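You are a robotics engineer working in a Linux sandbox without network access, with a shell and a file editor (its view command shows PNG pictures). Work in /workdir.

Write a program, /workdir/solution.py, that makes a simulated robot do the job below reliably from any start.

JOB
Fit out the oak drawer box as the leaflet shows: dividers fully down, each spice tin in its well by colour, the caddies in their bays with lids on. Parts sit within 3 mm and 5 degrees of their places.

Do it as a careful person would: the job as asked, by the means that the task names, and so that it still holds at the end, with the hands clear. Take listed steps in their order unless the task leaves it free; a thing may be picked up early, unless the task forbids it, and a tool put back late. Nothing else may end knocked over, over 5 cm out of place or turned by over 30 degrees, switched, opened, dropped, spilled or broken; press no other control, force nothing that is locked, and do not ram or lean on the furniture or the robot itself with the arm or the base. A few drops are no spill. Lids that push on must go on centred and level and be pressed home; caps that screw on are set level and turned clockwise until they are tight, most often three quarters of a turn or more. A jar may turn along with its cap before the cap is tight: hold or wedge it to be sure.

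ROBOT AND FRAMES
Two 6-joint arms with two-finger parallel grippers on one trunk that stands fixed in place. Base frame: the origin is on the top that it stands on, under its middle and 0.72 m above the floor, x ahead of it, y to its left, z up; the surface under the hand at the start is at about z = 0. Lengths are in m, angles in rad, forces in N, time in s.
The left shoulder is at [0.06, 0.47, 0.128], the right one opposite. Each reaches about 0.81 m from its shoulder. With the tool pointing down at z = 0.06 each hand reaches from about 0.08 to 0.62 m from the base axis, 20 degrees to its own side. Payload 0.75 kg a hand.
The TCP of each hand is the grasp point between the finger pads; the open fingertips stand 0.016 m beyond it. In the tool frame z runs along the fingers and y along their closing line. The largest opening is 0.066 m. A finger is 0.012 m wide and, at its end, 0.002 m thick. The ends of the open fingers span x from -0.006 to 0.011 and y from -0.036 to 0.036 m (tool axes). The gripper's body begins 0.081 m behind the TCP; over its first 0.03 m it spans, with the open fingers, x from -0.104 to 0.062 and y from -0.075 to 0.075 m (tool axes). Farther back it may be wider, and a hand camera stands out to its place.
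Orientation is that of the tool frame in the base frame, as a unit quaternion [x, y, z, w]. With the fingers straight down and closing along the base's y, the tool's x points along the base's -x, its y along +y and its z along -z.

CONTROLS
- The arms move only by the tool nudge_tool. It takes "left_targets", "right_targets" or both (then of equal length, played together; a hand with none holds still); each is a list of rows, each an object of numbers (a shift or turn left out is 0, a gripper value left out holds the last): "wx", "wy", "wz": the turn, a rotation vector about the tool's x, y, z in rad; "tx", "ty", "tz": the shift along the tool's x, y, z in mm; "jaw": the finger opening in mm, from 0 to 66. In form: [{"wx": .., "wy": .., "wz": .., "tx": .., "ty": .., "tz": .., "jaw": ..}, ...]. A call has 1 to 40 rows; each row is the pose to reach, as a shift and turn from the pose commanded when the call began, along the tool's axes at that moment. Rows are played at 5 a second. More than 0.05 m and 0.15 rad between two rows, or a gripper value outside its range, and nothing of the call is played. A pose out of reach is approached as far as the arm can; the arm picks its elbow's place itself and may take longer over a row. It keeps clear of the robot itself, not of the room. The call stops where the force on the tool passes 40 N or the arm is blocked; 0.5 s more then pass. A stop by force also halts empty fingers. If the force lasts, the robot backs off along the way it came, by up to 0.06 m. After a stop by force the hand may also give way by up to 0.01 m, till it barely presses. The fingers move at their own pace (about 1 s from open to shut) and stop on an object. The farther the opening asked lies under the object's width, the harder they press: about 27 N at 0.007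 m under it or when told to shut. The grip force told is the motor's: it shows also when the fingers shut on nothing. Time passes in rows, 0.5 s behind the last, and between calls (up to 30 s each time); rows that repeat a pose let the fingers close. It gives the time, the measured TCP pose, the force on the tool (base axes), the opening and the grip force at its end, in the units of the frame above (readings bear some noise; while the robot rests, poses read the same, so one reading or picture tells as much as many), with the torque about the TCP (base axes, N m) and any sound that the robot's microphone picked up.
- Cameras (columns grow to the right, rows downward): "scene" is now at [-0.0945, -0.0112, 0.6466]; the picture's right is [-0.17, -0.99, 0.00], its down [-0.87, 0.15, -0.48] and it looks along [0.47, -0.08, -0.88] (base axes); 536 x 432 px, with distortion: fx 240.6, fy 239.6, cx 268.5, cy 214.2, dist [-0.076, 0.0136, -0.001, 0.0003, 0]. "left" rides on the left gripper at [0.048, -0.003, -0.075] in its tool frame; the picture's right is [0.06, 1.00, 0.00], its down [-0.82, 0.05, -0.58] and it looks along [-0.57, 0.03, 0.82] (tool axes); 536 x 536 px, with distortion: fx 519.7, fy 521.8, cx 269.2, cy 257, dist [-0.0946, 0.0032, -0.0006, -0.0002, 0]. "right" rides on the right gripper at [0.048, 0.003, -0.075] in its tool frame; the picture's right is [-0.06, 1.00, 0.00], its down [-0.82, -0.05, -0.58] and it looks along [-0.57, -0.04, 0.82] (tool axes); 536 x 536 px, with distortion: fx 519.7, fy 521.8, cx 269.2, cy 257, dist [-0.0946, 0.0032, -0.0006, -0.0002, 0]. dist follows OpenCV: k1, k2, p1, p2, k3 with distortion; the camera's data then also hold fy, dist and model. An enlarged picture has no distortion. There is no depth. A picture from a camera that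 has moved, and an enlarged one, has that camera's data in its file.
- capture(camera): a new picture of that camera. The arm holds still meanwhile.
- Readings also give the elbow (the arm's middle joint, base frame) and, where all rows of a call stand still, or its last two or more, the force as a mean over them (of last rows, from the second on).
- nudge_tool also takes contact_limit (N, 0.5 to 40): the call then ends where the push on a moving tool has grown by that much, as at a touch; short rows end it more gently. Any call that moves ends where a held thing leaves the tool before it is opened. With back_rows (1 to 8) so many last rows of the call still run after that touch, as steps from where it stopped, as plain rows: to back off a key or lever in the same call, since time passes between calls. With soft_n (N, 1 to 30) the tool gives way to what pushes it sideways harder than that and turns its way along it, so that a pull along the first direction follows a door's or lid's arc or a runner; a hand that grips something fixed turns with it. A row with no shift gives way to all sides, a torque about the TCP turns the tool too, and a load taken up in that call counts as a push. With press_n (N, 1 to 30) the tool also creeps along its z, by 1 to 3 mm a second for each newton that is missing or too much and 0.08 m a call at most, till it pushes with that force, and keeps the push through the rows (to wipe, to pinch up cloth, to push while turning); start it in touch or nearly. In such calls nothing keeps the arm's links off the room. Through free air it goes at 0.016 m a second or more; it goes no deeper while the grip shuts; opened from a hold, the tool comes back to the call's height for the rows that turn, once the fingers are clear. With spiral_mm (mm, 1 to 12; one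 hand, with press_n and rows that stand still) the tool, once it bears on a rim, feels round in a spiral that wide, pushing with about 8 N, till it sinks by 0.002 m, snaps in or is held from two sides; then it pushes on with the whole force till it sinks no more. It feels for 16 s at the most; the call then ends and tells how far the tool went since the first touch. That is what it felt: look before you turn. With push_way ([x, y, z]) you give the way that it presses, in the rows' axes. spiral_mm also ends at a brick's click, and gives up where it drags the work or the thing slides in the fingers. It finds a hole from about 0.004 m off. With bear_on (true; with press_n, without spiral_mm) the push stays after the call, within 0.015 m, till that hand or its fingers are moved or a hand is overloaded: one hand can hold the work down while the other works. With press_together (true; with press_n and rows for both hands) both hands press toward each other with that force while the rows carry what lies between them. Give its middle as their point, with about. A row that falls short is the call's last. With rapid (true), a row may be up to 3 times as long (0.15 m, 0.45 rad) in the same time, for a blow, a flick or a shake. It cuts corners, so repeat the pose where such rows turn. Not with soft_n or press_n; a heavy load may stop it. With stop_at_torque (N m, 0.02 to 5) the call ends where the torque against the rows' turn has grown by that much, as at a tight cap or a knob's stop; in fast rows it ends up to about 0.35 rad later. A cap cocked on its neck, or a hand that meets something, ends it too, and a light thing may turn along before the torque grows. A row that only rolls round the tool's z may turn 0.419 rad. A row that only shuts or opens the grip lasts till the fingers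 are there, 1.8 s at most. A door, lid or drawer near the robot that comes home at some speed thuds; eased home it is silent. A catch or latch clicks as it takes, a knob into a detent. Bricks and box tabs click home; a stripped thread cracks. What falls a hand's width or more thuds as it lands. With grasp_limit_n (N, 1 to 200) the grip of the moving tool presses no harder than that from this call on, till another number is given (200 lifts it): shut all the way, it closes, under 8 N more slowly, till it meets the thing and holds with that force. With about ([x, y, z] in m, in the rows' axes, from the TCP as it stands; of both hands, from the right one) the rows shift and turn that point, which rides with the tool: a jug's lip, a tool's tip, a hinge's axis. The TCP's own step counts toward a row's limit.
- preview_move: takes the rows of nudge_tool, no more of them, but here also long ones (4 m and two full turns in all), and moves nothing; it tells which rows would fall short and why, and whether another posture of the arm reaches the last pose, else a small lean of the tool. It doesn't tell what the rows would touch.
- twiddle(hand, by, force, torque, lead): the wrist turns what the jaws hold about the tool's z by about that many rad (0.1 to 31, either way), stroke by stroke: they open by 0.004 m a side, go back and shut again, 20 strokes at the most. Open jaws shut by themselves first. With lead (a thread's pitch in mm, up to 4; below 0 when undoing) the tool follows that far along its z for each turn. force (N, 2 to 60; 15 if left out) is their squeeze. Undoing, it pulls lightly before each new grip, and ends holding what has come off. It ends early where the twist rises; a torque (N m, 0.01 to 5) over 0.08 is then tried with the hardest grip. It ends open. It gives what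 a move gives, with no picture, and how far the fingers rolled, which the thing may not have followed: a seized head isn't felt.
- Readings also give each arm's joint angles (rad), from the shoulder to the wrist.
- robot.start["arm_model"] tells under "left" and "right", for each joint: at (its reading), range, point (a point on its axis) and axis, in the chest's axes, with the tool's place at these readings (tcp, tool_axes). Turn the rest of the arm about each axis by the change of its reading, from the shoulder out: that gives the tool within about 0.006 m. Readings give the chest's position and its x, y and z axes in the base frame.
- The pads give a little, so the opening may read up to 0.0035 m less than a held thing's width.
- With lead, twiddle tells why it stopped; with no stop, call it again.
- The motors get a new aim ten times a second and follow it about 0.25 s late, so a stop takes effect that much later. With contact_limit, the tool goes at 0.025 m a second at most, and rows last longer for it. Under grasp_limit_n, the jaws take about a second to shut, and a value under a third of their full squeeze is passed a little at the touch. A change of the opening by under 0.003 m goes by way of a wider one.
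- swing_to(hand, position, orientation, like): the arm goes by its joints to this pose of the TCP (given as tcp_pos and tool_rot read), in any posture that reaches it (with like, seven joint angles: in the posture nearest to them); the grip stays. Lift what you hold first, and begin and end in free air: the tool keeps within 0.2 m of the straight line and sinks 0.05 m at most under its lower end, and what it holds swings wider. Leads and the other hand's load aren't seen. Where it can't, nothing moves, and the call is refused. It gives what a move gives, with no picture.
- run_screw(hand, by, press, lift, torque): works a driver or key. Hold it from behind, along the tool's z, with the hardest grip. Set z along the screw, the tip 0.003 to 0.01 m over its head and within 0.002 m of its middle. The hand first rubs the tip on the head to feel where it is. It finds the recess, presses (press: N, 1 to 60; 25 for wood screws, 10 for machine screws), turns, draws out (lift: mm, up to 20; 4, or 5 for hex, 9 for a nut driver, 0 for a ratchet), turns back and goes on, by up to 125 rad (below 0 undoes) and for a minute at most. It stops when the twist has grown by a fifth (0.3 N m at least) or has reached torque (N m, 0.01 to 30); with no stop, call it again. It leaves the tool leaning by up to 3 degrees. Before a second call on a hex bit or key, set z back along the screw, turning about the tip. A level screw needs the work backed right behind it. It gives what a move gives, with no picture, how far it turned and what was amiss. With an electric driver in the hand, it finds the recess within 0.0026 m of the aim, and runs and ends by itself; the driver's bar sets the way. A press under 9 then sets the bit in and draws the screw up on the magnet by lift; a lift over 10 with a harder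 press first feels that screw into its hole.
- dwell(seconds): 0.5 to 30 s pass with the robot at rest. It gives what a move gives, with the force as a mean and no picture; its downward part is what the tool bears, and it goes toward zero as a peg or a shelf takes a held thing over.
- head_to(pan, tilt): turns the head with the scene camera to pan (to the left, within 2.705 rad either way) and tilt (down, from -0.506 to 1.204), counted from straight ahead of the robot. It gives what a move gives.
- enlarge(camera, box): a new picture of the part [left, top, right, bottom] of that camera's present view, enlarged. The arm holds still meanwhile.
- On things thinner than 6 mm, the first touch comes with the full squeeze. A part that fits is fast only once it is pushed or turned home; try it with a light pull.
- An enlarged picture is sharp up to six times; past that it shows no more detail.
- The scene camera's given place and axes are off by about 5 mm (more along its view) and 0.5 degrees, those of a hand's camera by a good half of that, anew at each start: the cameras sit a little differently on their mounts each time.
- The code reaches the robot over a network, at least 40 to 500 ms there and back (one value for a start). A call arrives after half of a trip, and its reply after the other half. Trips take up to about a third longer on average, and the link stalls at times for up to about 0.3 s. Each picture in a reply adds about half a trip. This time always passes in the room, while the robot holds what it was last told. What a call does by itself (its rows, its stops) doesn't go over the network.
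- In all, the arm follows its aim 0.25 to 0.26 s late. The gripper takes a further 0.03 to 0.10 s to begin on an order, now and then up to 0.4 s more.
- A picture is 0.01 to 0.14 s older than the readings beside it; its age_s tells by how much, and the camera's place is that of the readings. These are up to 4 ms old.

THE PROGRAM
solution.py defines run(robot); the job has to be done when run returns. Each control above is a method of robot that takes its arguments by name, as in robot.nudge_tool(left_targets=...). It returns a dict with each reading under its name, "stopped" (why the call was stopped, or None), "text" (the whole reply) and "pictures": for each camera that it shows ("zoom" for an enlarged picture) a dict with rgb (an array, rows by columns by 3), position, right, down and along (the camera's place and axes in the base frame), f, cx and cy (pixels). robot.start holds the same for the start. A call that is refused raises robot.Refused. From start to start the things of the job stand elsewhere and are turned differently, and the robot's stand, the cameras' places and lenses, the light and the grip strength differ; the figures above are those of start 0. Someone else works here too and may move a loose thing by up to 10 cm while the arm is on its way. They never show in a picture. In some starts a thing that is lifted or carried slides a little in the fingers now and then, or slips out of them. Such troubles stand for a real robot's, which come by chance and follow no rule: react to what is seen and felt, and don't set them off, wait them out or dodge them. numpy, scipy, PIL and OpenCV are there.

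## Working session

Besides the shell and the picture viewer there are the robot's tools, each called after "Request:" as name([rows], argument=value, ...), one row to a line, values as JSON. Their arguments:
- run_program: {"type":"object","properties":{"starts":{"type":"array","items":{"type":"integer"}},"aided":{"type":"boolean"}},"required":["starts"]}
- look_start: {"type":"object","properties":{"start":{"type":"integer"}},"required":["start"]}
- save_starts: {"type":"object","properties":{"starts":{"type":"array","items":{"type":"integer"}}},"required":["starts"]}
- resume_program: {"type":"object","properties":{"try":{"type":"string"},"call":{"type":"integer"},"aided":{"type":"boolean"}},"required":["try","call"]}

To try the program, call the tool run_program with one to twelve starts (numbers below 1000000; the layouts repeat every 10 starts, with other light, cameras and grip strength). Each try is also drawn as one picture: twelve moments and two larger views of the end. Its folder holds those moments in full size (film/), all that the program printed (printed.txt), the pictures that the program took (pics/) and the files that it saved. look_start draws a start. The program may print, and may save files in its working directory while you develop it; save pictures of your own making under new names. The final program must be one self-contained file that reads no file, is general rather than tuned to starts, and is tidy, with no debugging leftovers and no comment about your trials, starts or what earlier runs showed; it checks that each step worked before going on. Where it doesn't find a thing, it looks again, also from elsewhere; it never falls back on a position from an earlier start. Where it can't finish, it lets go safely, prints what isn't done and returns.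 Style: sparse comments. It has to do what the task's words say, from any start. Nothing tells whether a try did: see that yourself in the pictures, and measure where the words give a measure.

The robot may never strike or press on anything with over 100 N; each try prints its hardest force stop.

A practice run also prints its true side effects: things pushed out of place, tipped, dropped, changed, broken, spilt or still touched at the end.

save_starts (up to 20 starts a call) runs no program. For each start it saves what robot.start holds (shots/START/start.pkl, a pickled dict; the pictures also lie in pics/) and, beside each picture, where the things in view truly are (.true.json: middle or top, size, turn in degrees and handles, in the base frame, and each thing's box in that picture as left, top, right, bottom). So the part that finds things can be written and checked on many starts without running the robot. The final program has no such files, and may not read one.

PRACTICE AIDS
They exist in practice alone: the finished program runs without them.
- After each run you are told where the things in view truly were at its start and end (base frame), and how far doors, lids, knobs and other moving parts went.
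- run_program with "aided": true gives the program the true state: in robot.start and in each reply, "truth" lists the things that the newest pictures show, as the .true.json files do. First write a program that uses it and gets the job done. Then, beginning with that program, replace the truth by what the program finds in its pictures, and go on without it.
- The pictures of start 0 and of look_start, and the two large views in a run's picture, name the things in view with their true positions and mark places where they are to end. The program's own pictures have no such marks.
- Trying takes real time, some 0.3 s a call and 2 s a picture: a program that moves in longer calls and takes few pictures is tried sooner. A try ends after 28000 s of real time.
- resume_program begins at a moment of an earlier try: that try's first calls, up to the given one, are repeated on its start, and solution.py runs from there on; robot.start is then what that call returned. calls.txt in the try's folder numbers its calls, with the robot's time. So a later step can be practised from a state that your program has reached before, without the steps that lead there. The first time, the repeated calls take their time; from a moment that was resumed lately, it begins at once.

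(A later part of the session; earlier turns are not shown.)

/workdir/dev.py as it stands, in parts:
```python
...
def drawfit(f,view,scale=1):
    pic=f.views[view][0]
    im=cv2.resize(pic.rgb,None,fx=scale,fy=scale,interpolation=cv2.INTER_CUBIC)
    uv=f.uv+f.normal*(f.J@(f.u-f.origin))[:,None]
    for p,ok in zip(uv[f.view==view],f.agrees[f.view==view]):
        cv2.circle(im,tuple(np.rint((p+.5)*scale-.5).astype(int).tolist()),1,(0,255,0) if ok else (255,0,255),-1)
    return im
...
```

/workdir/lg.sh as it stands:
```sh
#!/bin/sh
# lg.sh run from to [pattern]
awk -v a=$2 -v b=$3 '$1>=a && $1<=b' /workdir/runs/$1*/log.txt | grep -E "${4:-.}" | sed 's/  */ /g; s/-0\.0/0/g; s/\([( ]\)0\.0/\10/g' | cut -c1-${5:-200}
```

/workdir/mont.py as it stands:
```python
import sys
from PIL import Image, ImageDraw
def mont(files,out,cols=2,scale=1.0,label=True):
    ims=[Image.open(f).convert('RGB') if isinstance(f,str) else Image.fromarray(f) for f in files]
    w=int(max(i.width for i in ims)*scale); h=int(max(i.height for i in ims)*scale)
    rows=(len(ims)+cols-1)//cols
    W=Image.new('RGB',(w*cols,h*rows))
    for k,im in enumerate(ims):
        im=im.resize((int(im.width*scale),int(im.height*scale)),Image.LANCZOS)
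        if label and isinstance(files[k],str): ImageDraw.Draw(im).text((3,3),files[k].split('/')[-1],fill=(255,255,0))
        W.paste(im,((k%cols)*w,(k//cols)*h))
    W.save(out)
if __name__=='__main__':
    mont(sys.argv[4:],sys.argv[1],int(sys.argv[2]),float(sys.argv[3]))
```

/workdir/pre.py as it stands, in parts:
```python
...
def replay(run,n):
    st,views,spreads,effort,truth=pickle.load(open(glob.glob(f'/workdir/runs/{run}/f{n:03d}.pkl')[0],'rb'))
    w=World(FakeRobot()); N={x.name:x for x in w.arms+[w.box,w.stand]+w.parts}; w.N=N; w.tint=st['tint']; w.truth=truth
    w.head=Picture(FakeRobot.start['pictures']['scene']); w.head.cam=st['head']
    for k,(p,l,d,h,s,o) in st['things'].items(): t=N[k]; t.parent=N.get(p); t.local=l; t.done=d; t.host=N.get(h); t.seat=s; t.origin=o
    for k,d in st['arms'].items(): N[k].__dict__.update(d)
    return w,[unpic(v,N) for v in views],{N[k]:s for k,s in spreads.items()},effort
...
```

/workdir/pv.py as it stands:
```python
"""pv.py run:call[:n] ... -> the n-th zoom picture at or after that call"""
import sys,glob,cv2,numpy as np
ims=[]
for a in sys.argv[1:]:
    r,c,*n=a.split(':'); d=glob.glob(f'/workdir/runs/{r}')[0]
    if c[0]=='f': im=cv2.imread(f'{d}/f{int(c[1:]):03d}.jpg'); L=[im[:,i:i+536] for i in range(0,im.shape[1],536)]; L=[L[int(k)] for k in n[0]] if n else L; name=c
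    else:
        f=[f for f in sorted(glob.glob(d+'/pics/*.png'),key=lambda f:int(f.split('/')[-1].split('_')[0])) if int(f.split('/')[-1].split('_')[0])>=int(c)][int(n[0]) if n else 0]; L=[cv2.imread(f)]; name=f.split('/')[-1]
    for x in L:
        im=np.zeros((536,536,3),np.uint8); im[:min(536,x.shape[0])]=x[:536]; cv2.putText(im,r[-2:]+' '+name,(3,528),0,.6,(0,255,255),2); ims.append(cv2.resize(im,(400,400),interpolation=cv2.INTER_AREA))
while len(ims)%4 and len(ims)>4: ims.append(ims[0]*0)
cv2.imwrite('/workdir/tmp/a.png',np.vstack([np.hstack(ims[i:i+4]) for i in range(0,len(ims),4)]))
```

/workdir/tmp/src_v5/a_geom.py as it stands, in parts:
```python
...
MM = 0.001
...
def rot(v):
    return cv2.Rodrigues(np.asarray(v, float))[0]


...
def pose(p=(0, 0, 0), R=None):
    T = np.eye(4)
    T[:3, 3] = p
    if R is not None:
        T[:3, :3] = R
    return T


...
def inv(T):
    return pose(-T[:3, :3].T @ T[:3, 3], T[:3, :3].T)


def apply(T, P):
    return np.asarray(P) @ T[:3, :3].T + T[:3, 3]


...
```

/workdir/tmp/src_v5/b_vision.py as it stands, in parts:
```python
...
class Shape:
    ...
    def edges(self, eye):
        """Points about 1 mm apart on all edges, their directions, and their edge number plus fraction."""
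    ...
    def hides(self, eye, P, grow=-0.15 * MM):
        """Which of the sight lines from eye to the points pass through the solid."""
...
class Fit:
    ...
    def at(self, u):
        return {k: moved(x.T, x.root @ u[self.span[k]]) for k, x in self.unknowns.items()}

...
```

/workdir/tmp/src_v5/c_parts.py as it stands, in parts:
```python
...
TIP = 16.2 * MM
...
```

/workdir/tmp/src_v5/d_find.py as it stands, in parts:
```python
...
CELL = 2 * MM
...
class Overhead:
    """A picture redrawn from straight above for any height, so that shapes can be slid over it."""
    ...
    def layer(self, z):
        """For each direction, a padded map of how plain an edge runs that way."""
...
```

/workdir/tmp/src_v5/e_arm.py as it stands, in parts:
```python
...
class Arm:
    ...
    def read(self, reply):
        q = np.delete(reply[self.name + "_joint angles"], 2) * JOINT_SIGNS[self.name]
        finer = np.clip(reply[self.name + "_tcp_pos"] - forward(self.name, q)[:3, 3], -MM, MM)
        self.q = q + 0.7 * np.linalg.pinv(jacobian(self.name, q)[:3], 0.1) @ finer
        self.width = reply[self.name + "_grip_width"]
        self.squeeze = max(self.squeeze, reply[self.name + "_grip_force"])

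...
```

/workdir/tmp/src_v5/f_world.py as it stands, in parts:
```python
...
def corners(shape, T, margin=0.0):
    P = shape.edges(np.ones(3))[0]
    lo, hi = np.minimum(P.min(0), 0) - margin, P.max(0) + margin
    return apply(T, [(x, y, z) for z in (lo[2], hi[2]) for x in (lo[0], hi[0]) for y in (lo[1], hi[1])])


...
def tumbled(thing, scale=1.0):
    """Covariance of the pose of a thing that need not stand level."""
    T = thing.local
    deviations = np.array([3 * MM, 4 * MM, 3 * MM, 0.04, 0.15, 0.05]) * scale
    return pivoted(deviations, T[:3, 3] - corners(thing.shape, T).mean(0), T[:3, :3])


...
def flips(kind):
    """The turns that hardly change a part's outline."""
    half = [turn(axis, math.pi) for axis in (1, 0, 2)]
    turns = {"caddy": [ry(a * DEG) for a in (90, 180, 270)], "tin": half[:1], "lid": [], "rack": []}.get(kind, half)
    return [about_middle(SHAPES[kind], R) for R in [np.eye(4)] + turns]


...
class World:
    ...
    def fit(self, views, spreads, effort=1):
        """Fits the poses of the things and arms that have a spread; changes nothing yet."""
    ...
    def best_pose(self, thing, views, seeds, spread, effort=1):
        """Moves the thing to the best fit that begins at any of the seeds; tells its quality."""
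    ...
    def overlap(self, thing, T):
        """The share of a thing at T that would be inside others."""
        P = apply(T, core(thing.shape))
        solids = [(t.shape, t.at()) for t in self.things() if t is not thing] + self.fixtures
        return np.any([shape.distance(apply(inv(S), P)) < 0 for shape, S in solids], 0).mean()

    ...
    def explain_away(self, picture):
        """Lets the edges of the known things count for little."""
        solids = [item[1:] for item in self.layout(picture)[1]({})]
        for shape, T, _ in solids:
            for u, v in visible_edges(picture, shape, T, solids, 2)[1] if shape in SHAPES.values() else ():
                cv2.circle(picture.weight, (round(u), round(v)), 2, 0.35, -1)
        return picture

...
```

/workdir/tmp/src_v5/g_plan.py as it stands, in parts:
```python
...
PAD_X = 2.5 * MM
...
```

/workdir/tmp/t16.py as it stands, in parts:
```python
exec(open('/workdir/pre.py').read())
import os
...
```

View /workdir/tmp/a.png

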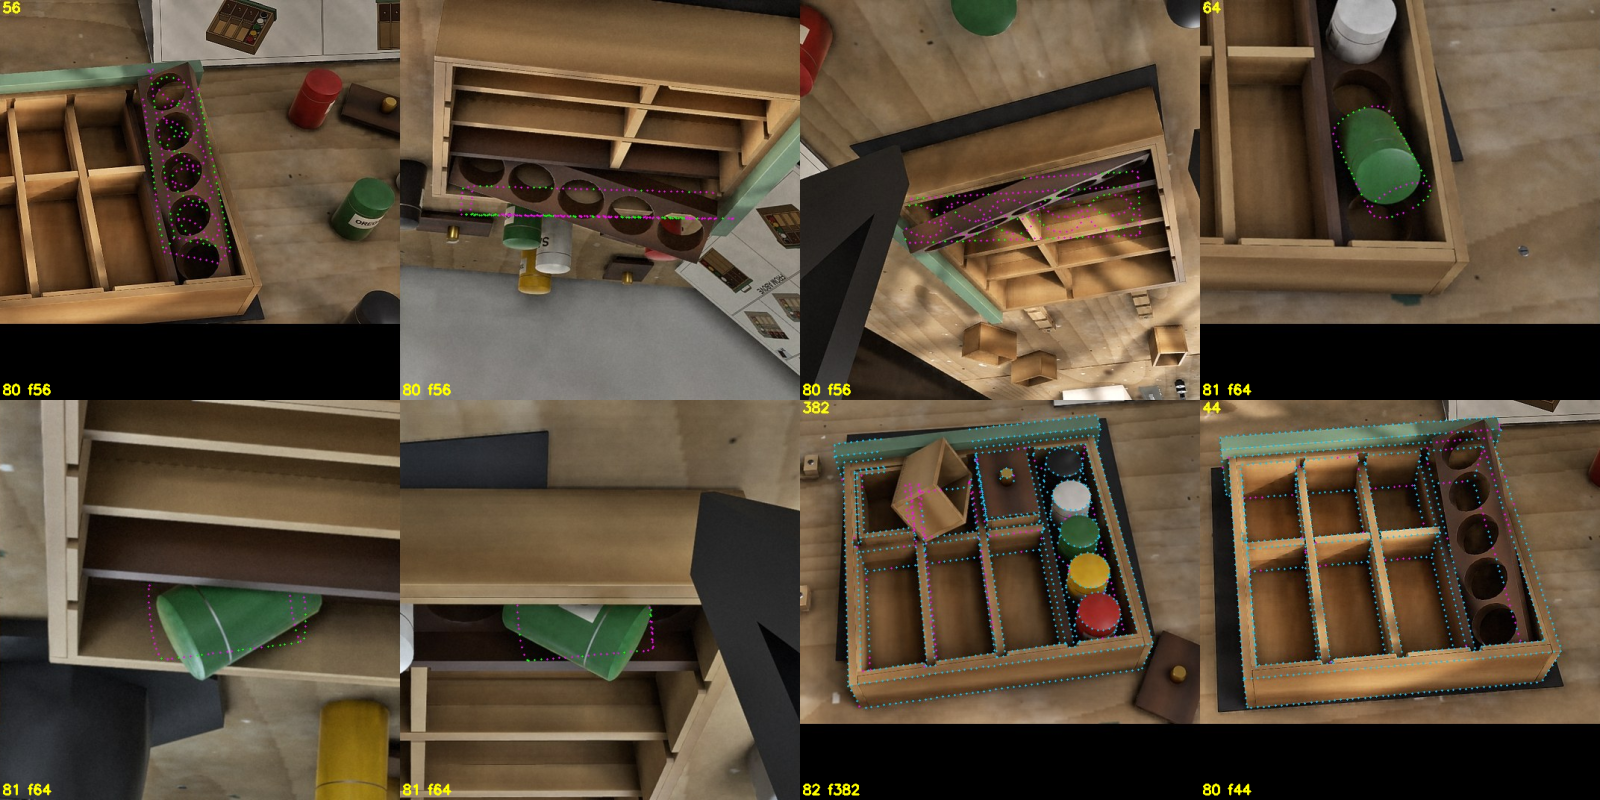

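```bash
cd /workdir && cp -r src tmp/src_v5 && cat edit.py p2.sh dev.py mont.py | head -70; ./lg.sh 024_start82 405 430 'fit' 125 | tail -22;  ./lg.sh 024_start82 862 890 'fit' 125 | tail -12
```

```text
def sub(path,*pairs):
    s=open(path).read()
    for a,b in pairs:
        assert s.count(a)==1,(path,s.count(a),a)
        s=s.replace(a,b)
    open(path,'w').write(s)
def cut(path,a,b,new):
    s=open(path).read(); assert s.count(a)==1,(path,s.count(a),a); i=s.index(a); j=s.index(b,i+len(a)) if b else len(s)
    open(path,'w').write(s[:i]+new+s[j:])
#!/bin/sh
cd /workdir; (python $1 0 > tmp/o1.txt 2>&1 & python $1 1 > tmp/o2.txt 2>&1; wait); cat tmp/o1.txt tmp/o2.txt | sort -n -s
import pickle, json, time, sys, glob
import numpy as np, cv2
sys.path.insert(0,"/workdir"); from mont import mont
np.set_printoptions(precision=2,suppress=True,linewidth=200)
def draw(pic,items,scale=1,spacing=3):
    im=cv2.resize(pic.rgb,None,fx=scale,fy=scale,interpolation=cv2.INTER_CUBIC)
    solids=[i[1:] for i in items]
    for name,shape,T,g in items:
        if name is None: continue
        P,uv,t,tag=visible_edges(pic,shape,T,solids,spacing)
        for p in np.rint((uv+.5)*scale-.5).astype(int): im[p[1],p[0]]=(0,255,255)
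    return im
def drawfit(f,view,scale=1):
    pic=f.views[view][0]
    im=cv2.resize(pic.rgb,None,fx=scale,fy=scale,interpolation=cv2.INTER_CUBIC)
    uv=f.uv+f.normal*(f.J@(f.u-f.origin))[:,None]
    for p,ok in zip(uv[f.view==view],f.agrees[f.view==view]):
        cv2.circle(im,tuple(np.rint((p+.5)*scale-.5).astype(int).tolist()),1,(0,255,0) if ok else (255,0,255),-1)
    return im
def text(im,s,y=14):
    cv2.putText(im,s,(3,y),0,.5,(0,0,0),3); cv2.putText(im,s,(3,y),0,.5,(255,255,0),1); return im
def point_at(shape,tags,eye):
    k=np.floor(tags).astype(int); t=tags-k; out=np.zeros((len(k),3)); nl=len(shape.lines); nr=len(shape.rings)
    if nl:
        L=np.array(shape.lines); m=k<nl; out[m]=L[k[m],0]+t[m,None]*(L[k[m],1]-L[k[m],0])
    for i,(r,y,z) in enumerate(shape.rings):
        m=k==nl+i; out[m]=np.c_[r*np.cos(2*np.pi*t[m]),y+r*np.sin(2*np.pi*t[m]),z+0*t[m]]
    for i,(r,z0,z1) in enumerate(shape.rods):
        sp=math.acos(min(1,r/math.hypot(*eye[:2])))
        for j,a in enumerate(math.atan2(eye[1],eye[0])+np.array([-sp,sp])):
            m=k==nl+nr+2*i+j; out[m]=np.c_[r*math.cos(a)+0*t[m],r*math.sin(a)+0*t[m],z0+t[m]*(z1-z0)]
    return out
def adjust(fits,SH,build,D,free,widths,prior=3.):
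    """SH: dict name->shape used by layouts; build(D)->dict"""
    D0=dict(D)
    for width in widths:
        SH.update(build(D)); alt=[build({**D,k:D[k]+.01}) for k in free]
        A=np.eye(len(free))/prior**2; b=np.array([D0[k]-D[k] for k in free])/prior**2; keep=[]; tot=[]
        for f in fits:
            if not f.linearise(f.u,6,int(4*width+4)): continue
            miss,plain,close=[x[0] for x in f.match(f.u[None],width)]
            w=plain*close**2/width**2; G=np.zeros((len(w),len(free))); st=f.at(f.u)
            for v,(pic,lay) in enumerate(f.views):
                for name,shape,T,_ in lay(st):
                    m=(f.view==v)&(f.names==name)
                    key=[k for k in alt[0] if SH[k] is shape]
                    if name is None or not m.any() or not key: continue
                    eye=inv(T)[:3,3]; u0=pic.project(apply(T,point_at(shape,f.tags[m],eye)))
                    for j,a in enumerate(alt): G[m,j]=((pic.project(apply(T,point_at(a[key[0]],f.tags[m],eye)))-u0)*f.normal[m]).sum(1)/.01
            H=f.J.T@(w[:,None]*f.J)+np.eye(f.size); C=f.J.T@(w[:,None]*G); g=f.J.T@(w*miss)-f.u
            A+=G.T@(w[:,None]*G)-C.T@np.linalg.solve(H,C); b+=G.T@(w*miss)-C.T@np.linalg.solve(H,g); keep.append((f,H,C,g)); tot.append(np.mean((abs(miss)<1)&(plain>.1)))
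        d=np.linalg.solve(A,b)
        for k,x in zip(free,d): D[k]+=x
        for f,H,C,g in keep: f.u=f.u+np.linalg.solve(H,g-C@d)
    SH.update(build(D))
    print('agree',np.mean(tot).round(3),' '.join(f'{k}={D[k]:.2f}({s:.2f})' for k,s in zip(free,np.sqrt(np.diag(np.linalg.inv(A))))))
def tool(read,h): return pose(read[h+'_tcp_pos'],from_quat(read[h+'_tool_rot']))
import sys
from PIL import Image, ImageDraw
 413 fit 88 caddy(1.2 -0.4 0)(0 0 0.5)[210:40 q21] 0.1s
 414 fit 89 caddy(1.1 0.6 0)(0 0 0.1)[195:40 q22] 0s
 415 fit 90 caddy(0 -0.9 0)(0 0 -1.4)[175:40 q26] 0s
 416 fit 91 caddy(1.2 0.6 0)(0 0 0.1)[237:37 q15] 0s
 417 fit 92 caddy(-2.3 0.7 -0.1)(0 0 1.5)[179:38 q28] 0s
 418 fit 93 caddy(-2.5 -3.6 0.2)(0 0 -1.1)[202:40 q19] 0s
 419 fit 94 caddy(-0.9 3.4 -0.1)(0 0 -7.8)[179:38 q27] 0s
 420 fit 95 caddy(0.8 4.6 0)(0 0 0.8)[219:32 q13] 0s
 424 fit 96 left(-0.2 -0.3 0)(0.1 0 0) right(0.1 0.5 -0.3)(0 0.2 -0.1) caddy(0.2 0.9 0.2)(0 0 -0.2)[11:91 0:0 102:86 q49] cad
 424 fit 97 caddy(-0.1 0 0.1)(0 0 0)[190:77 153:23 160:18 q29] 0.1s
 424 fit 98 caddy(0.1 0 -0.1)(0 0 0)[193:77 154:23 159:23 q29] 0.1s
 424 fit 99 caddy(0 -0.1 0)(-0.1 0 -0.1)[194:66 152:22 163:24 q26] 0.1s
 426 fit 100 right(-2.8 -2.1 -0.3)(0 -0.6 0) 0.2s
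 426 fit 101 right(-0.3 0.2 0.3)(0 -0.1 0) caddy(-0.6 -0.6 0.2)(0 0 -0.4)[145:97 89:79 q61] caddy(0 0 0)(0 0 0)[0:0 0:0 q0] l
 426 fit 102 caddy(-0.1 0.3 -0.1)(0.1 0 -0.1)[111:15 143:27 q10] 0.1s
 429 fit 103 right(0.9 2.8 -3.6)(0.2 -0.3 0.1) 0.6s
 429 fit 104 left(0.3 -0.4 -0.3)(0 0 0) right(0.1 -0.2 -0.4)(0 0 0) caddy(0 0 0)(0 0 0)[0:0 0:0 0:0 q0] caddy(0.6 0.3 0)(0 0 
 429 fit 105 caddy(0 0 0)(0 0 0)[155:58 162:29 243:39 q23] 0.1s
 429 fit 106 caddy(0 0 0)(0 0 0)[155:59 163:22 242:43 q24] 0.2s
 429 fit 107 caddy(-0.1 0 0)(0 -0.1 0)[154:66 167:28 243:33 q21] 0.1s
 429 fit 108 caddy(0 0 0)(0 0 0)[155:58 162:30 243:38 q23] 0.1s
 429 fit 109 caddy(0 0 0)(0 0 0)[147:59 162:36 242:31 q22] 0.4s
 881 fit 404 lid 2(0.1 -0.1 0)(-0.2 -0.1 0)[105:86 121:36 q40] 0s
 884 fit 405 right(1.4 -0.8 5.5)(-0.6 0.1 0.1) 0.4s
 884 fit 406 left(-0.3 0 0.2)(0 0 0) right(0 -0.3 0.1)(0 0 0) lid 3(0 0 0)(0 0 0)[0:0 0:0 0:0 q0] 0.8s
 884 fit 407 lid 2(-0.3 0 0)(-0.2 0.1 0.1)[108:12 96:28 0:0 q6] 0.1s
 887 fit 408 right(0.5 1.5 1.2)(-0.2 0.2 -0.1) 0.9s
 887 fit 409 left(-0.4 -0.1 0.1)(0 0 0) right(0.2 0.8 0.6)(-0.1 0.2 -0.1) lid 3(0 -0.6 0.4)(0 0 0)[0:0 62:94 0:0 q69] 2.0s
 887 fit 410 lid 2(-0.1 0 -0.1)(0 0.4 0)[103:39 105:19 119:20 q12] 0.1s
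 887 fit 411 lid 2(0.1 0 0)(0 0 0.1)[107:35 113:23 121:29 q12] 0.2s
 887 fit 412 lid 2(0 -0.1 0)(-0.2 0 0.1)[106:39 117:41 109:32 q14] 0.1s
 887 fit 413 lid 2(0 0 -0.1)(-0.1 0 0)[101:41 88:30 99:42 q16] 0.1s
 890 fit 414 left(0.3 -0.1 -0.1)(0 0 0) right(0.1 0.5 0.1)(0 -0.1 0.1) lid 3(0.2 0 0)(0 0 0)[0:0 2:100 0:0 q76] 0.5s
 890 fit 415 lid 2(0 0 0)(0 0 0.2)[121:49 133:30 121:43 q16] 0.1s
```

```bash
cd /workdir && cat > tmp/t40.py <<'EOF'
import os
exec(open('/workdir/pre.py').read())
import sys,time
from scipy.spatial.transform import Rotation
def cells(self,P,z):
    sight=P-self.eye
    return (P[...,:2]+sight[...,:2]*(z-P[...,2:])/sight[...,2:]-self.low)/CELL+self.PAD
def agreement(self,shape,T,shifts,soft):
    z=.05
    if ('s',soft) not in self.layers: self.layers['s',soft]=np.array([cv2.GaussianBlur(cv2.dilate(m,np.ones((soft,soft),np.uint8)),(0,0),soft/2.5) for m in self.layer(z)])
    L=self.layers['s',soft]
    eye=apply(inv(T),self.eye)
    P,along,_=shape.edges(eye)
    keep=np.arange(0,len(P),1+len(P)//70)
    keep=keep[~shape.hides(eye,P[keep])]
    a,b=[cells(self,apply(T,P[keep]+k*along[keep]),z) for k in(0,MM)]
    ways=np.rint(np.arctan2(*(b-a).T[::-1])/math.pi*self.WAYS)%self.WAYS
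    middle=apply(T,P.mean(0))
    moves=np.rint(cells(self,middle+shifts,z)-cells(self,middle,z))@(1,L.shape[2])
    moves,back=np.unique(moves,return_inverse=True)
    idx=np.rint(a)@(1,L.shape[2])+ways*L[0].size
    return L.take((idx[:,None]+moves).astype(int),mode='clip').mean(0)[back]
def any_way(maps,shape,last,middle,long):
    rng=np.random.default_rng(0)
    centre=pose(-corners(shape,np.eye(4)).mean(0))
    best=[pose(middle,last[:3,:3])]
    angles=np.array([.2,.6,.2]) if long else np.full(3,2.)
    for count,turns,reach,step,soft,keep in((1500,angles,.04,.005,3,40),(12,np.array([.05,.2,.05]) if long else .13,.008,.004,2,15),(14,np.array([.02,.1,.02]) if long else .06,.004,.002,1,6)):
        s=np.arange(-reach,reach+1e-6,step); shifts=np.stack(np.meshgrid(s,s,s),-1).reshape(-1,3)
        rated=[]
        for B in best:
            tried=[]
            for i in range(count):
                T=B@pose(R=rot(rng.normal(size=3)*turns*(i>0)))
                sc=sum(agreement(m,shape,T@centre,shifts,soft) for m in maps)/len(maps)
                tried.append((sc.max(),pose(shifts[sc.argmax()])@T))
            tried.sort(key=lambda x:-x[0]); rated+=tried[:keep if len(best)==1 else 1]
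        rated.sort(key=lambda x:-x[0]); best=[T for _,T in rated[:keep]]
        print('   ',np.round([100*s for s,_ in rated[:6]]))
    return [T@centre for T in best]
cases=[('80',56,'rack',(332,-221)),('81',64,'green tin',(185,-210)),('82',97,'caddy 1',(342,19)),('82',404,'lid 2',None)]
ims=[]
for r,n,name,c in cases:
    w,views,sp,_=replay('024_start'+r,n); t=w.N[name]; last=t.at(); t.local=None
    if c is None: c=last[:2,3]*1e3
    views=[w.explain_away(v) for v in views]; t0=time.time()
    maps=[Overhead(v) for v in views]
    seeds=any_way(maps,t.shape,last,np.array([c[0]+20,c[1]-15,50])*MM,t.kind=='rack'); t1=time.time()
    res=[]
    for s in seeds:
        q=w.best_pose(t,views,[s@F for F in flips(t.kind)],tumbled,3); res.append((q,t.local))
    q,t.local=max(res,key=lambda x:x[0]); C=corners(t.shape,t.local)
    print(r,name,np.round([100*q for q,_ in res]),C.mean(0)*1e3,C[:,2].min(),C[:,2].max(),'overlap',w.overlap(t,t.local),'%.0f %.0fs'%(t1-t0,time.time()-t1))
    f=w.fit(views,{t:tumbled(t)},0); ims+=[cv2.resize(np.pad(drawfit(f,v),((0,536-views[v].height),(0,0),(0,0))),(400,400),interpolation=cv2.INTER_AREA) for v in range(2)]
cv2.imwrite('/workdir/tmp/a.png',np.vstack([np.hstack(ims[:4]),np.hstack(ims[4:])])[...,::-1])
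EOF
export OMP_NUM_THREADS=1; python tmp/t40.py
```

```text
    [52. 51. 51. 51. 51. 50.]
    [55. 53. 53. 51. 50. 50.]
    [54. 54. 53. 50. 49. 49.]
80 rack [55. 55. 55. 55. 55. 55.] [ 331.77 -222.84   61.35] 0.010696374764417642 0.11200605169232289 overlap 0.0 7 2s
    [61. 61. 60. 60. 60. 59.]
    [59. 58. 58. 58. 58. 58.]
    [56. 55. 55. 55. 55. 55.]
81 green tin [41. 41. 41. 41. 41. 41.] [ 186.17 -210.75   45.93] 0.007375497352386601 0.08447598479131388 overlap 0.0 6 2s
    [54. 53. 53. 52. 52. 52.]
    [57. 52. 52. 51. 51. 50.]
    [50. 48. 47. 46. 45. 44.]
82 caddy 1 [55. 55. 55. 55. 55. 25.] [336.98  19.37  77.38] 0.023802929964477637 0.13095891133365378 overlap 0.0 6 7s
    [74. 72. 72. 71. 71. 69.]
    [77. 76. 74. 73. 72. 71.]
    [74. 71. 70. 70. 67. 67.]
82 lid 2 [41. 37. 40. 36. 41. 40.] [ 559.98 -435.56   26.81] -0.013821429739105766 0.0674465836813265 overlap 0.0 4 1s
```

View /workdir/tmp/a.png

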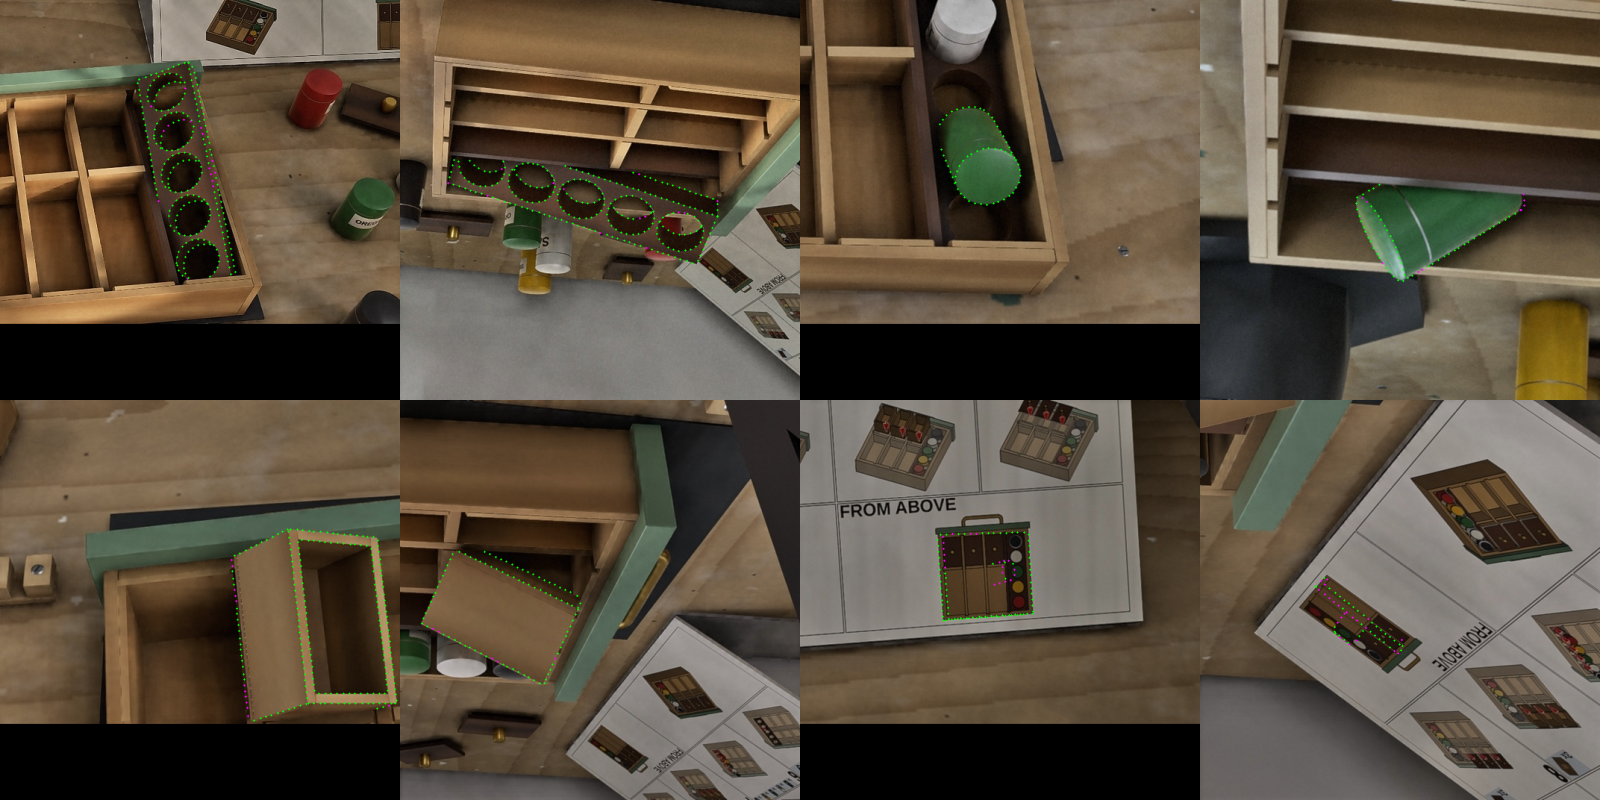

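```bash
cd /workdir && for s in 81 89 85; do echo == $s; ./lg.sh 024_start$s 0 9999 'PLAN|TROUBLE|REFRESH' 150 | awk '{k=$2 $3 $4 $5 $6 $7; if(!(k in seen) || $2=="PLAN") print; seen[k]=1}' | tail -n +7 | cut -c1-140 | head -32; done
```

```text
== 81
 270 PLAN white tin R(0,0,38|20) cost 1.4 4.3s real 1272 robot 480
 296 PLAN green tin R(0,0,38|20) cost 1.5 4.9s real 1329 robot 535
 306 TROUBLE green tin Dropped('let go for practice') ['(240 471 269)', '(231 -212 142)']
 321 REFRESH False missing ['green tin'] UNEXPLAINED green oregano tin(185 -210 46)(6 86)59
 403 PLAN yellow tin R(0,0,38|-10) cost 0.5 7.7s real 1524 robot 690
 444 TROUBLE yellow tin Trouble('stopped in row 10 (right hand): the force on the tool passed its limit at 43 N (the readings are from after
 462 REFRESH None missing ['green tin'] UNEXPLAINED green oregano tin(180 -212 46)(10 82)61
 503 TROUBLE yellow tin Trouble('no way to grip it') ['(241 470 269)', '(239 -469 274)']
1059 PLAN red tin R(0,0,38|20) cost 1.2 2.8s real 3304 robot 1671
== 89
 232 TROUBLE black tin Lost('it is not where it was') ['(241 472 269)', '(303 -347 112)']
 241 REFRESH (346.1 -312.1 0)(0 0 0) missing [] 
 241 PLAN black tin R(0,0,46|-10) cost 1.9 6.6s real 519 robot 424
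 267 PLAN white tin R(0,0,38|10) cost 1.4 3.5s real 617 robot 474
 276 TROUBLE white tin Dropped('let go for practice') ['(241 471 269)', '(271 -391 164)']
 285 REFRESH (299.7 -382.4 0)(0 0 0) missing [] 
 285 PLAN white tin R(0,0,38|10) cost 1.4 3.4s real 1316 robot 501
 314 PLAN green tin R(0,0,38|10) cost 1.4 4.9s real 1376 robot 567
 340 PLAN yellow tin R(0,0,38|10) cost 1.5 3.6s real 1432 robot 626
 366 PLAN red tin R(0,0,46|10) cost 1.6 2.5s real 1490 robot 684
 376 TROUBLE red tin Dropped('let go for practice') ['(241 472 269)', '(194 -125 146)']
 398 REFRESH (152.5 -65.1 30.3)(-9.9 89.5 9.9) missing [] 
 398 TROUBLE red tin Trouble('no way to grip it') ['(241 472 269)', '(240 -469 270)']
 402 REFRESH None missing [] 
 438 PLAN caddy 1 R(0,20,43|-30) STOP(120 180 0) cost 3.5 12.0s real 1770 robot 721
 458 PLAN caddy 1 L(0,0,43|-0) cost 0.7 3.5s real 1841 robot 929
 489 PLAN caddy 2 L(-26,0,43|-0) cost 1.7 2.6s real 1939 robot 1004
 497 TROUBLE caddy 2 Dropped('stopped in row 9 (left hand): the held thing left the tool') ['(450 553 143)', '(239 -470 271)']
 506 REFRESH (451.1 555.3 0)(0 0 0.6) missing [] 
 506 PLAN caddy 2 L(-26,0,43|-0) cost 1.7 7.4s real 1986 robot 1032
 537 PLAN caddy 3 L(0,-42,43|-10) cost 2.5 2.7s real 2080 robot 1113
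 568 PLAN lid 1 R(0,0,13|-0) cost 0.4 2.1s real 2167 robot 1190
 577 TROUBLE lid 1 Dropped('let go for practice') ['(240 471 271)', '(462 -238 138)']
 587 REFRESH (461.4 -249.9 0)(0 0 101.8) missing [] 
 587 PLAN lid 1 R(0,0,13|-0) cost 0.4 3.9s real 2213 robot 1227
 616 PLAN lid 2 R(-1,0,14|-10) cost 0.7 1.1s real 2278 robot 1294
 646 PLAN lid 3 R(3,-0,16|-30) cost 1.4 0.6s real 2359 robot 1361
 660 TROUBLE lid 3 Trouble('it has shifted in the fingers') ['(240 471 271)', '(306 95 112)']
 666 TROUBLE lid 3 Trouble('no way to grip it') ['(240 471 271)', '(241 -469 271)']
== 85
 227 REFRESH (206.9 -105.0 59.1)(-7.1 -26.6 8.3) missing [] 
 227 PLAN rack R(0,0,6|-0) cost 0.6 0.1s real 481 robot 380
 259 PLAN black tin R(0,0,42|20) cost 1.8 3.4s real 1260 robot 451
 284 PLAN white tin R(0,0,38|10) cost 1.0 2.0s real 1310 robot 504
 309 PLAN green tin R(0,0,38|10) cost 0.8 2.9s real 1361 robot 557
 318 TROUBLE green tin Dropped('let go for practice') ['(244 473 272)', '(383 -401 153)']
 327 REFRESH (403.2 -396.9 0)(0 0 0) missing [] 
 327 PLAN green tin R(0,0,38|10) cost 0.8 3.2s real 1398 robot 588
 336 TROUBLE green tin Dropped('stopped in row 9 (right hand): the held thing left the tool') ['(244 473 272)', '(410 -394 138)']
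 346 REFRESH (401.2 -395.2 0)(0 0 0) missing [] 
 346 PLAN green tin R(0,0,38|10) cost 0.8 2.8s real 1433 robot 623
 372 PLAN yellow tin R(0,0,38|10) cost 0.8 5.7s real 1507 robot 684
 399 PLAN red tin R(0,0,46|-10) cost 1.6 5.7s real 1605 robot 756
 408 TROUBLE red tin Dropped('let go for practice') ['(243 473 271)', '(312 -82 171)']
 429 REFRESH (351.9 -126.5 28.7)(70.7 -66.9 72.1) missing [] 
 429 TROUBLE red tin Trouble('no way to grip it') ['(241 472 270)', '(242 -470 271)']
 433 REFRESH None missing [] 
 469 PLAN caddy 1 L(0,0,43|-0) STOP(100 80 0) cost 2.8 13.2s real 1883 robot 800
 477 TROUBLE caddy 1 Dropped('stopped in row 9 (left hand): the held thing left the tool') ['(537 424 141)', '(242 -470 271)']
 486 REFRESH (537.2 433.5 0)(0 0 33.0) missing [] 
 486 PLAN caddy 1 L(0,0,43|-0) STOP(100 80 0) cost 2.8 8.5s real 1946 robot 979
 504 REFRESH (532.1 438.7 0)(0 0 34.6) missing [] 
 504 PLAN caddy 1 L(0,0,43|-0) STOP(100 80 0) cost 2.8 9.8s real 2000 robot 1028
 524 PLAN caddy 1 R(-26,0,43|-0) cost 0.9 4.6s real 2063 robot 1096
 586 TROUBLE caddy 1 Trouble('it did not go in') ['(238 471 270)', '(372 -144 112)']
 591 PLAN caddy 1 R(-26,-1,45|-4) cost 0.6 0s real 2242 robot 1222
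 648 PLAN caddy 1 R(-26,-1,45|-7) STOP(60 -160 0) cost 2.8 7.1s real 2408 robot 1324
 658 PLAN caddy 1 R(0,0,43|-0) cost 0.7 8.3s real 2473 robot 1362
 727 PLAN caddy 1 R(-0,-2,43|-4) cost 0.9 0s real 2664 robot 1511
 786 PLAN caddy 1 R(-0,-2,43|-8) STOP(61 -159 -0) cost 2.5 6.2s real 2825 robot 1616
 796 PLAN caddy 1 R(0,0,43|-0) cost 0.7 6.8s real 2870 robot 1654
 863 PLAN caddy 1 R(-0,-1,43|-3) cost 0.7 0s real 3080 robot 1785
```

```bash
cd /workdir && ./lg.sh 024_start89 646 662 . 230; ./lg.sh 024_start81 436 446 . 200; cat > tmp/t41.py <<'EOF'
exec(open('/workdir/pre.py').read())
import re
for r,call,name in(('89',660,'lid 3'),('81',444,'yellow tin')):
    n=[int(l.split()[2]) for l in open(f'/workdir/runs/024_start{r}/log.txt') if ' fit ' in l and int(l.split()[0])>call][0]
    w,views,sp,_=replay('024_start'+r,n); t=w.N[name]; g=inv(t.local)
    print(r,n,'tip',apply(g,(PAD_X,0,TIP))*1e3,'z axis',g[:3,2],'y',g[:3,1],t.parent.width)
EOF
python tmp/t41.py
```

```text
 646 fit 152 lid 2(0.7 -0.5 -1.4)(-0.1 -0.5 -0.3)[94:91 109:94 101:98 q72] box(0.1 0)(0)[331:96 444:93 370:90 q68] left(0.1 0 0)(0 0 0) right(-0.1 -0.2 0.4)(0 0 -0.1) 2.8s
 646 CHECK lid 2 True off(0.2 -0.2 0)(0 0 -0.2) est-true(0.7 0.8 -0.1)
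 646 PLAN lid 3 R(3,-0,16|-30) cost 1.4 0.6s real 2359 robot 1361
 650 r MOVE 56 err (0.3 0.3 0.2)(0 0 0.1) q (2 -0 -1 -0 0 0) F (-1 0 -1) w66.0
 651 fit 153 lid 3(-0.4 0.4 0)(0 0 0)[74:89 q62] right(1.0 -0.9 0.3)(-0.2 0 0) 0.1s
 652 r move 5 err (-0.4 0.2 0.6)(-0.1 0 0) q (1 -3 1 -1 2 2) F (-1 1 -0) w36.0
 653 r move 4 err (0.2 -0.5 0.3)(-0.1 0 0) q (-1 -0 -1 -1 1 0) F (1 -0 1) w36.0
 654 r grip 2.0 -> 13.3 34N
 657 r MOVE 67 err (0 0.5 2.0)(0.2 -0.1 0.2) q (-0 -1 -3 2 1 -4) F (-2 -2 -2) w13.3
 660 fit 154 right(0.5 0.5 -0.2)(0.1 -0.2 0) left(0.4 0.3 0.1)(0 0 0) lid 3(-1.2 0.7 -3.2)(-1.2 0.7 1.5)[181:52 70:51 113:25 q26] box(0.1 -0.1)(0)[38:84 147:95 484:91 q68] caddy(-0.3 0.2 0)(0 0 0.1)[31:100 37:97 86:99 q75] 5.6s
 660 fit 155 right(0.7 0.6 -0.1)(0 -0.2 0) left(0.4 0.3 0)(0 0 0) lid 3(3.2 0.9 -1.3)(-3.5 18.0 0.9)[177:72 71:42 129:35 q30] box(0.2 -0.1)(0)[46:78 155:95 480:92 q68] caddy(-0.3 0.3 0)(0 0 0.2)[32:100 50:98 79:100 q76] 4.3s
 660 SEARCH lid 3 63 q0.44
 660 fit 156 lid 3(0.4 0 -1.0)(-0.2 0.1 -0.1)[201:92 55:56 q57] 0.1s
 660 fit 157 right(0.5 1.2 -0.1)(0.1 -0.1 0) left(0.3 0.4 0.1)(0 0 0) lid 3(-1.4 -1.8 3.3)(1.8 0.3 0.8)[194:90 61:36 145:79 q53] box(0.1 -0.1)(0)[71:97 162:94 472:93 q70] caddy(-0.3 0.3 0)(0 0 0.1)[46:91 65:98 84:100 q74] 3.5s
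 660 MEAS off(8.7 -1.7 24.9)(-7.0 -35.0 10.5)
 660 TROUBLE lid 3 Trouble('it has shifted in the fingers') ['(240 471 271)', '(306 95 112)']
 662 r move 44 err (0.5 0.7 0.9)(0.1 0 0.4) q (4 3 -5 1 3 -2) F (1 0 1) w13.3
 436 fit 148 right(0.1 -0.2 0)(-0.1 0 0.1) left(0 0 0.2)(0 0 0) yello(-1.3 -0.2 0.9)(-0.1 1.2 -0.1)[152:38 32:31 50:44 q19] box(-0.6 -0.2)(-0.1)[88:30 204:94 320:89 q58] rack(0 0 0)(0 0 0.1)[98:26 74:
 436 fit 149 right(0.1 0 -0.2)(-0.1 0 0.1) left(0 0.1 0.3)(0 0 0) yello(6.2 -1.0 -0.8)(2.4 10.5 -1.3)[144:47 35:46 52:63 q30] box(-0.6 -0.2)(-0.1)[89:31 209:95 322:89 q58] rack(0 0 0)(0 0 0)[91:31 76:
 436 SEARCH yellow tin 63 q0.43
 436 fit 150 yello(0.1 0 0)(-0.1 0.3 0.1)[148:75 36:97 q57] 0.1s
 436 fit 151 right(-0.6 -0.5 0.6)(-0.2 0 -0.2) left(-0.1 0.1 0.2)(0 0 0) yello(0.1 0 0)(-0.1 0.4 0.1)[148:77 35:83 65:69 q58] box(-0.6 -0.2)(-0.1)[16:88 209:94 322:89 q65] rack(0.1 0.3 0)(0 0 0)[109:3
 436 MEAS off(-9.0 13.6 53.0)(6.4 -13.6 8.0) est-true(0.8 0.9 -1.0)
 436 STAGE 22 1,1 BLOCKED off(-9.0 13.6 53.0)(6.4 -13.6 8.0) 
 437 r move 8 err (15.3 8.6 21.6)(3.4 -2.2 -2.6) q (-14 -39 -29 25 -11 9) F (12 4 22) w38.4
 438 r move 1 err (15.2 8.5 21.3)(3.4 -1.9 -2.9) q (-14 -38 -29 27 -10 14) F (12 4 22) w38.4
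 439 r move 1 err (15.2 8.5 21.3)(3.4 -1.9 -2.9) q (-14 -38 -29 29 -11 12) F (11 6 20) w38.4
 440 r move 4 err (15.8 11.4 27.8)(4.6 -1.5 -3.6) q (-13 -54 -34 31 -2 34) F (9 3 31) w38.4
 443 fit 152 right(0.2 0.8 -0.8)(0.2 -0.1 0) left(0 0 -0.1)(0 0 0) yello(0.3 0.8 1.5)(-1.9 2.7 1.7)[135:46 50:38 64:44 q25] box(-0.4 -0.2)(-0.1)[3:33 226:94 309:90 q66] rack(0.6 -0.3 0)(0 0 -0.1)[98:2
 443 fit 153 right(0.5 0.9 -0.9)(0.2 -0.1 0.2) left(0 -0.2 -0.2)(0 0 0) yello(-5.6 0.9 -1.1)(-0.6 17.2 0.5)[121:64 49:61 74:68 q44] box(-0.4 -0.3)(-0.1)[6:50 231:95 306:90 q65] rack(0.7 -0.4 0)(0 0 -0
 443 SEARCH yellow tin 63 q0.48
 443 fit 154 yello(0 0 0)(0 0 0)[127:89 47:89 q64] 0s
 443 fit 155 right(-0.1 -0.2 0)(0.1 0.3 0.1) left(0.1 -0.1 -0.2)(0 0 0) yello(0.2 0 -0.2)(0 0.3 0.1)[130:88 47:85 66:88 q63] box(-0.4 -0.3)(-0.1)[2:100 233:95 306:90 q65] rack(0.5 -0.1 0)(0 0 0)[100:2
 443 MEAS off(-11.3 15.0 50.1)(2.4 -21.4 -4.4) est-true(0.4 0.6 0)
 443 STAGE 22 -1,-1 BLOCKED off(-11.3 15.0 50.1)(2.4 -21.4 -4.4) 
 444 STOPPED stopped in row 10 (right hand): the force on the tool passed its limit at 43 N (the readings are from after the stop); the commanded pose is now the measured one
 444 TROUBLE yellow tin Trouble('stopped in row 10 (right hand): the force on the tool passed its limit at 43 N (the readings are from after the ['(240 472 269)', '(202 -211 83)']
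 445 r move 23 err (-1.8 1.8 3.7)(-0.3 -1.0 0.4) q (5 -15 -4 1 1 -2) F (-2 0 -3) w38.4
89 158 tip [ 2.55  0.04 15.32] z axis [-0.89  0.22 -0.41] y [-0.21 -0.98 -0.07] 0.0133
81 156 tip [ 7.19 -3.36  9.48] z axis [ 0.82 -0.41 -0.41] y [ 0.43  0.9  -0.03] 0.0384
```

```bash
cd /workdir && python pv.py 024_start89:f153 024_start89:f157; grep -h "MEAS" runs/02[02]*/log.txt | wc -l; for f in runs/02[024]*/log.txt; do awk -v f=$f '/PLAN/{first=1; nm=$3" "$4" "$5} /MEAS/{if(first){s=$0; gsub(/[()]/," ",s); n=split(s,a," "); if(nm!~/divider/ && !stop && (a[7]^2+a[8]^2)>25) print f,nm,$0; first=0}} /PLAN/{stop=($0~/STOP/)}' $f; done | cut -c6-130
```

```text
461
020_start52/log.txt lid 1 R(0,-1,14|10)  459   MEAS off(-3.3 9.6 29.3)(23.9 7.5 -0.6)
022_start59/log.txt lid 2 R(1,-0,14|10)  525   MEAS off(8.9 -4.6 21.9)(-10.0 -29.9 -0.6)
024_start82/log.txt caddy 2 L(26,0,43|-0)  571   MEAS off(-9.7 65.1 132.5)(51.4 -8.6 10.7) est-true(1.0 1.6 0.1)
024_start82/log.txt caddy 3 L(0,42,43|-0)  651   MEAS off(3.0 7.5 100.5)(7.6 -10.3 2.3) est-true(0.4 1.2 0.9)
024_start82/log.txt caddy 3 R(26,0,43|-0)  688   MEAS off(-15.4 -66.6 128.3)(-41.6 2.8 2.5) est-true(0.6 0.5 0.5)
024_start82/log.txt caddy 3 R(26,0,43|10)  766   MEAS off(-0.8 -40.4 87.0)(-43.6 0.5 -0.2) est-true(0.4 1.2 0.6)
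024_start89/log.txt lid 3 R(3,-0,16|-30)  660   MEAS off(8.7 -1.7 24.9)(-7.0 -35.0 10.5)
```

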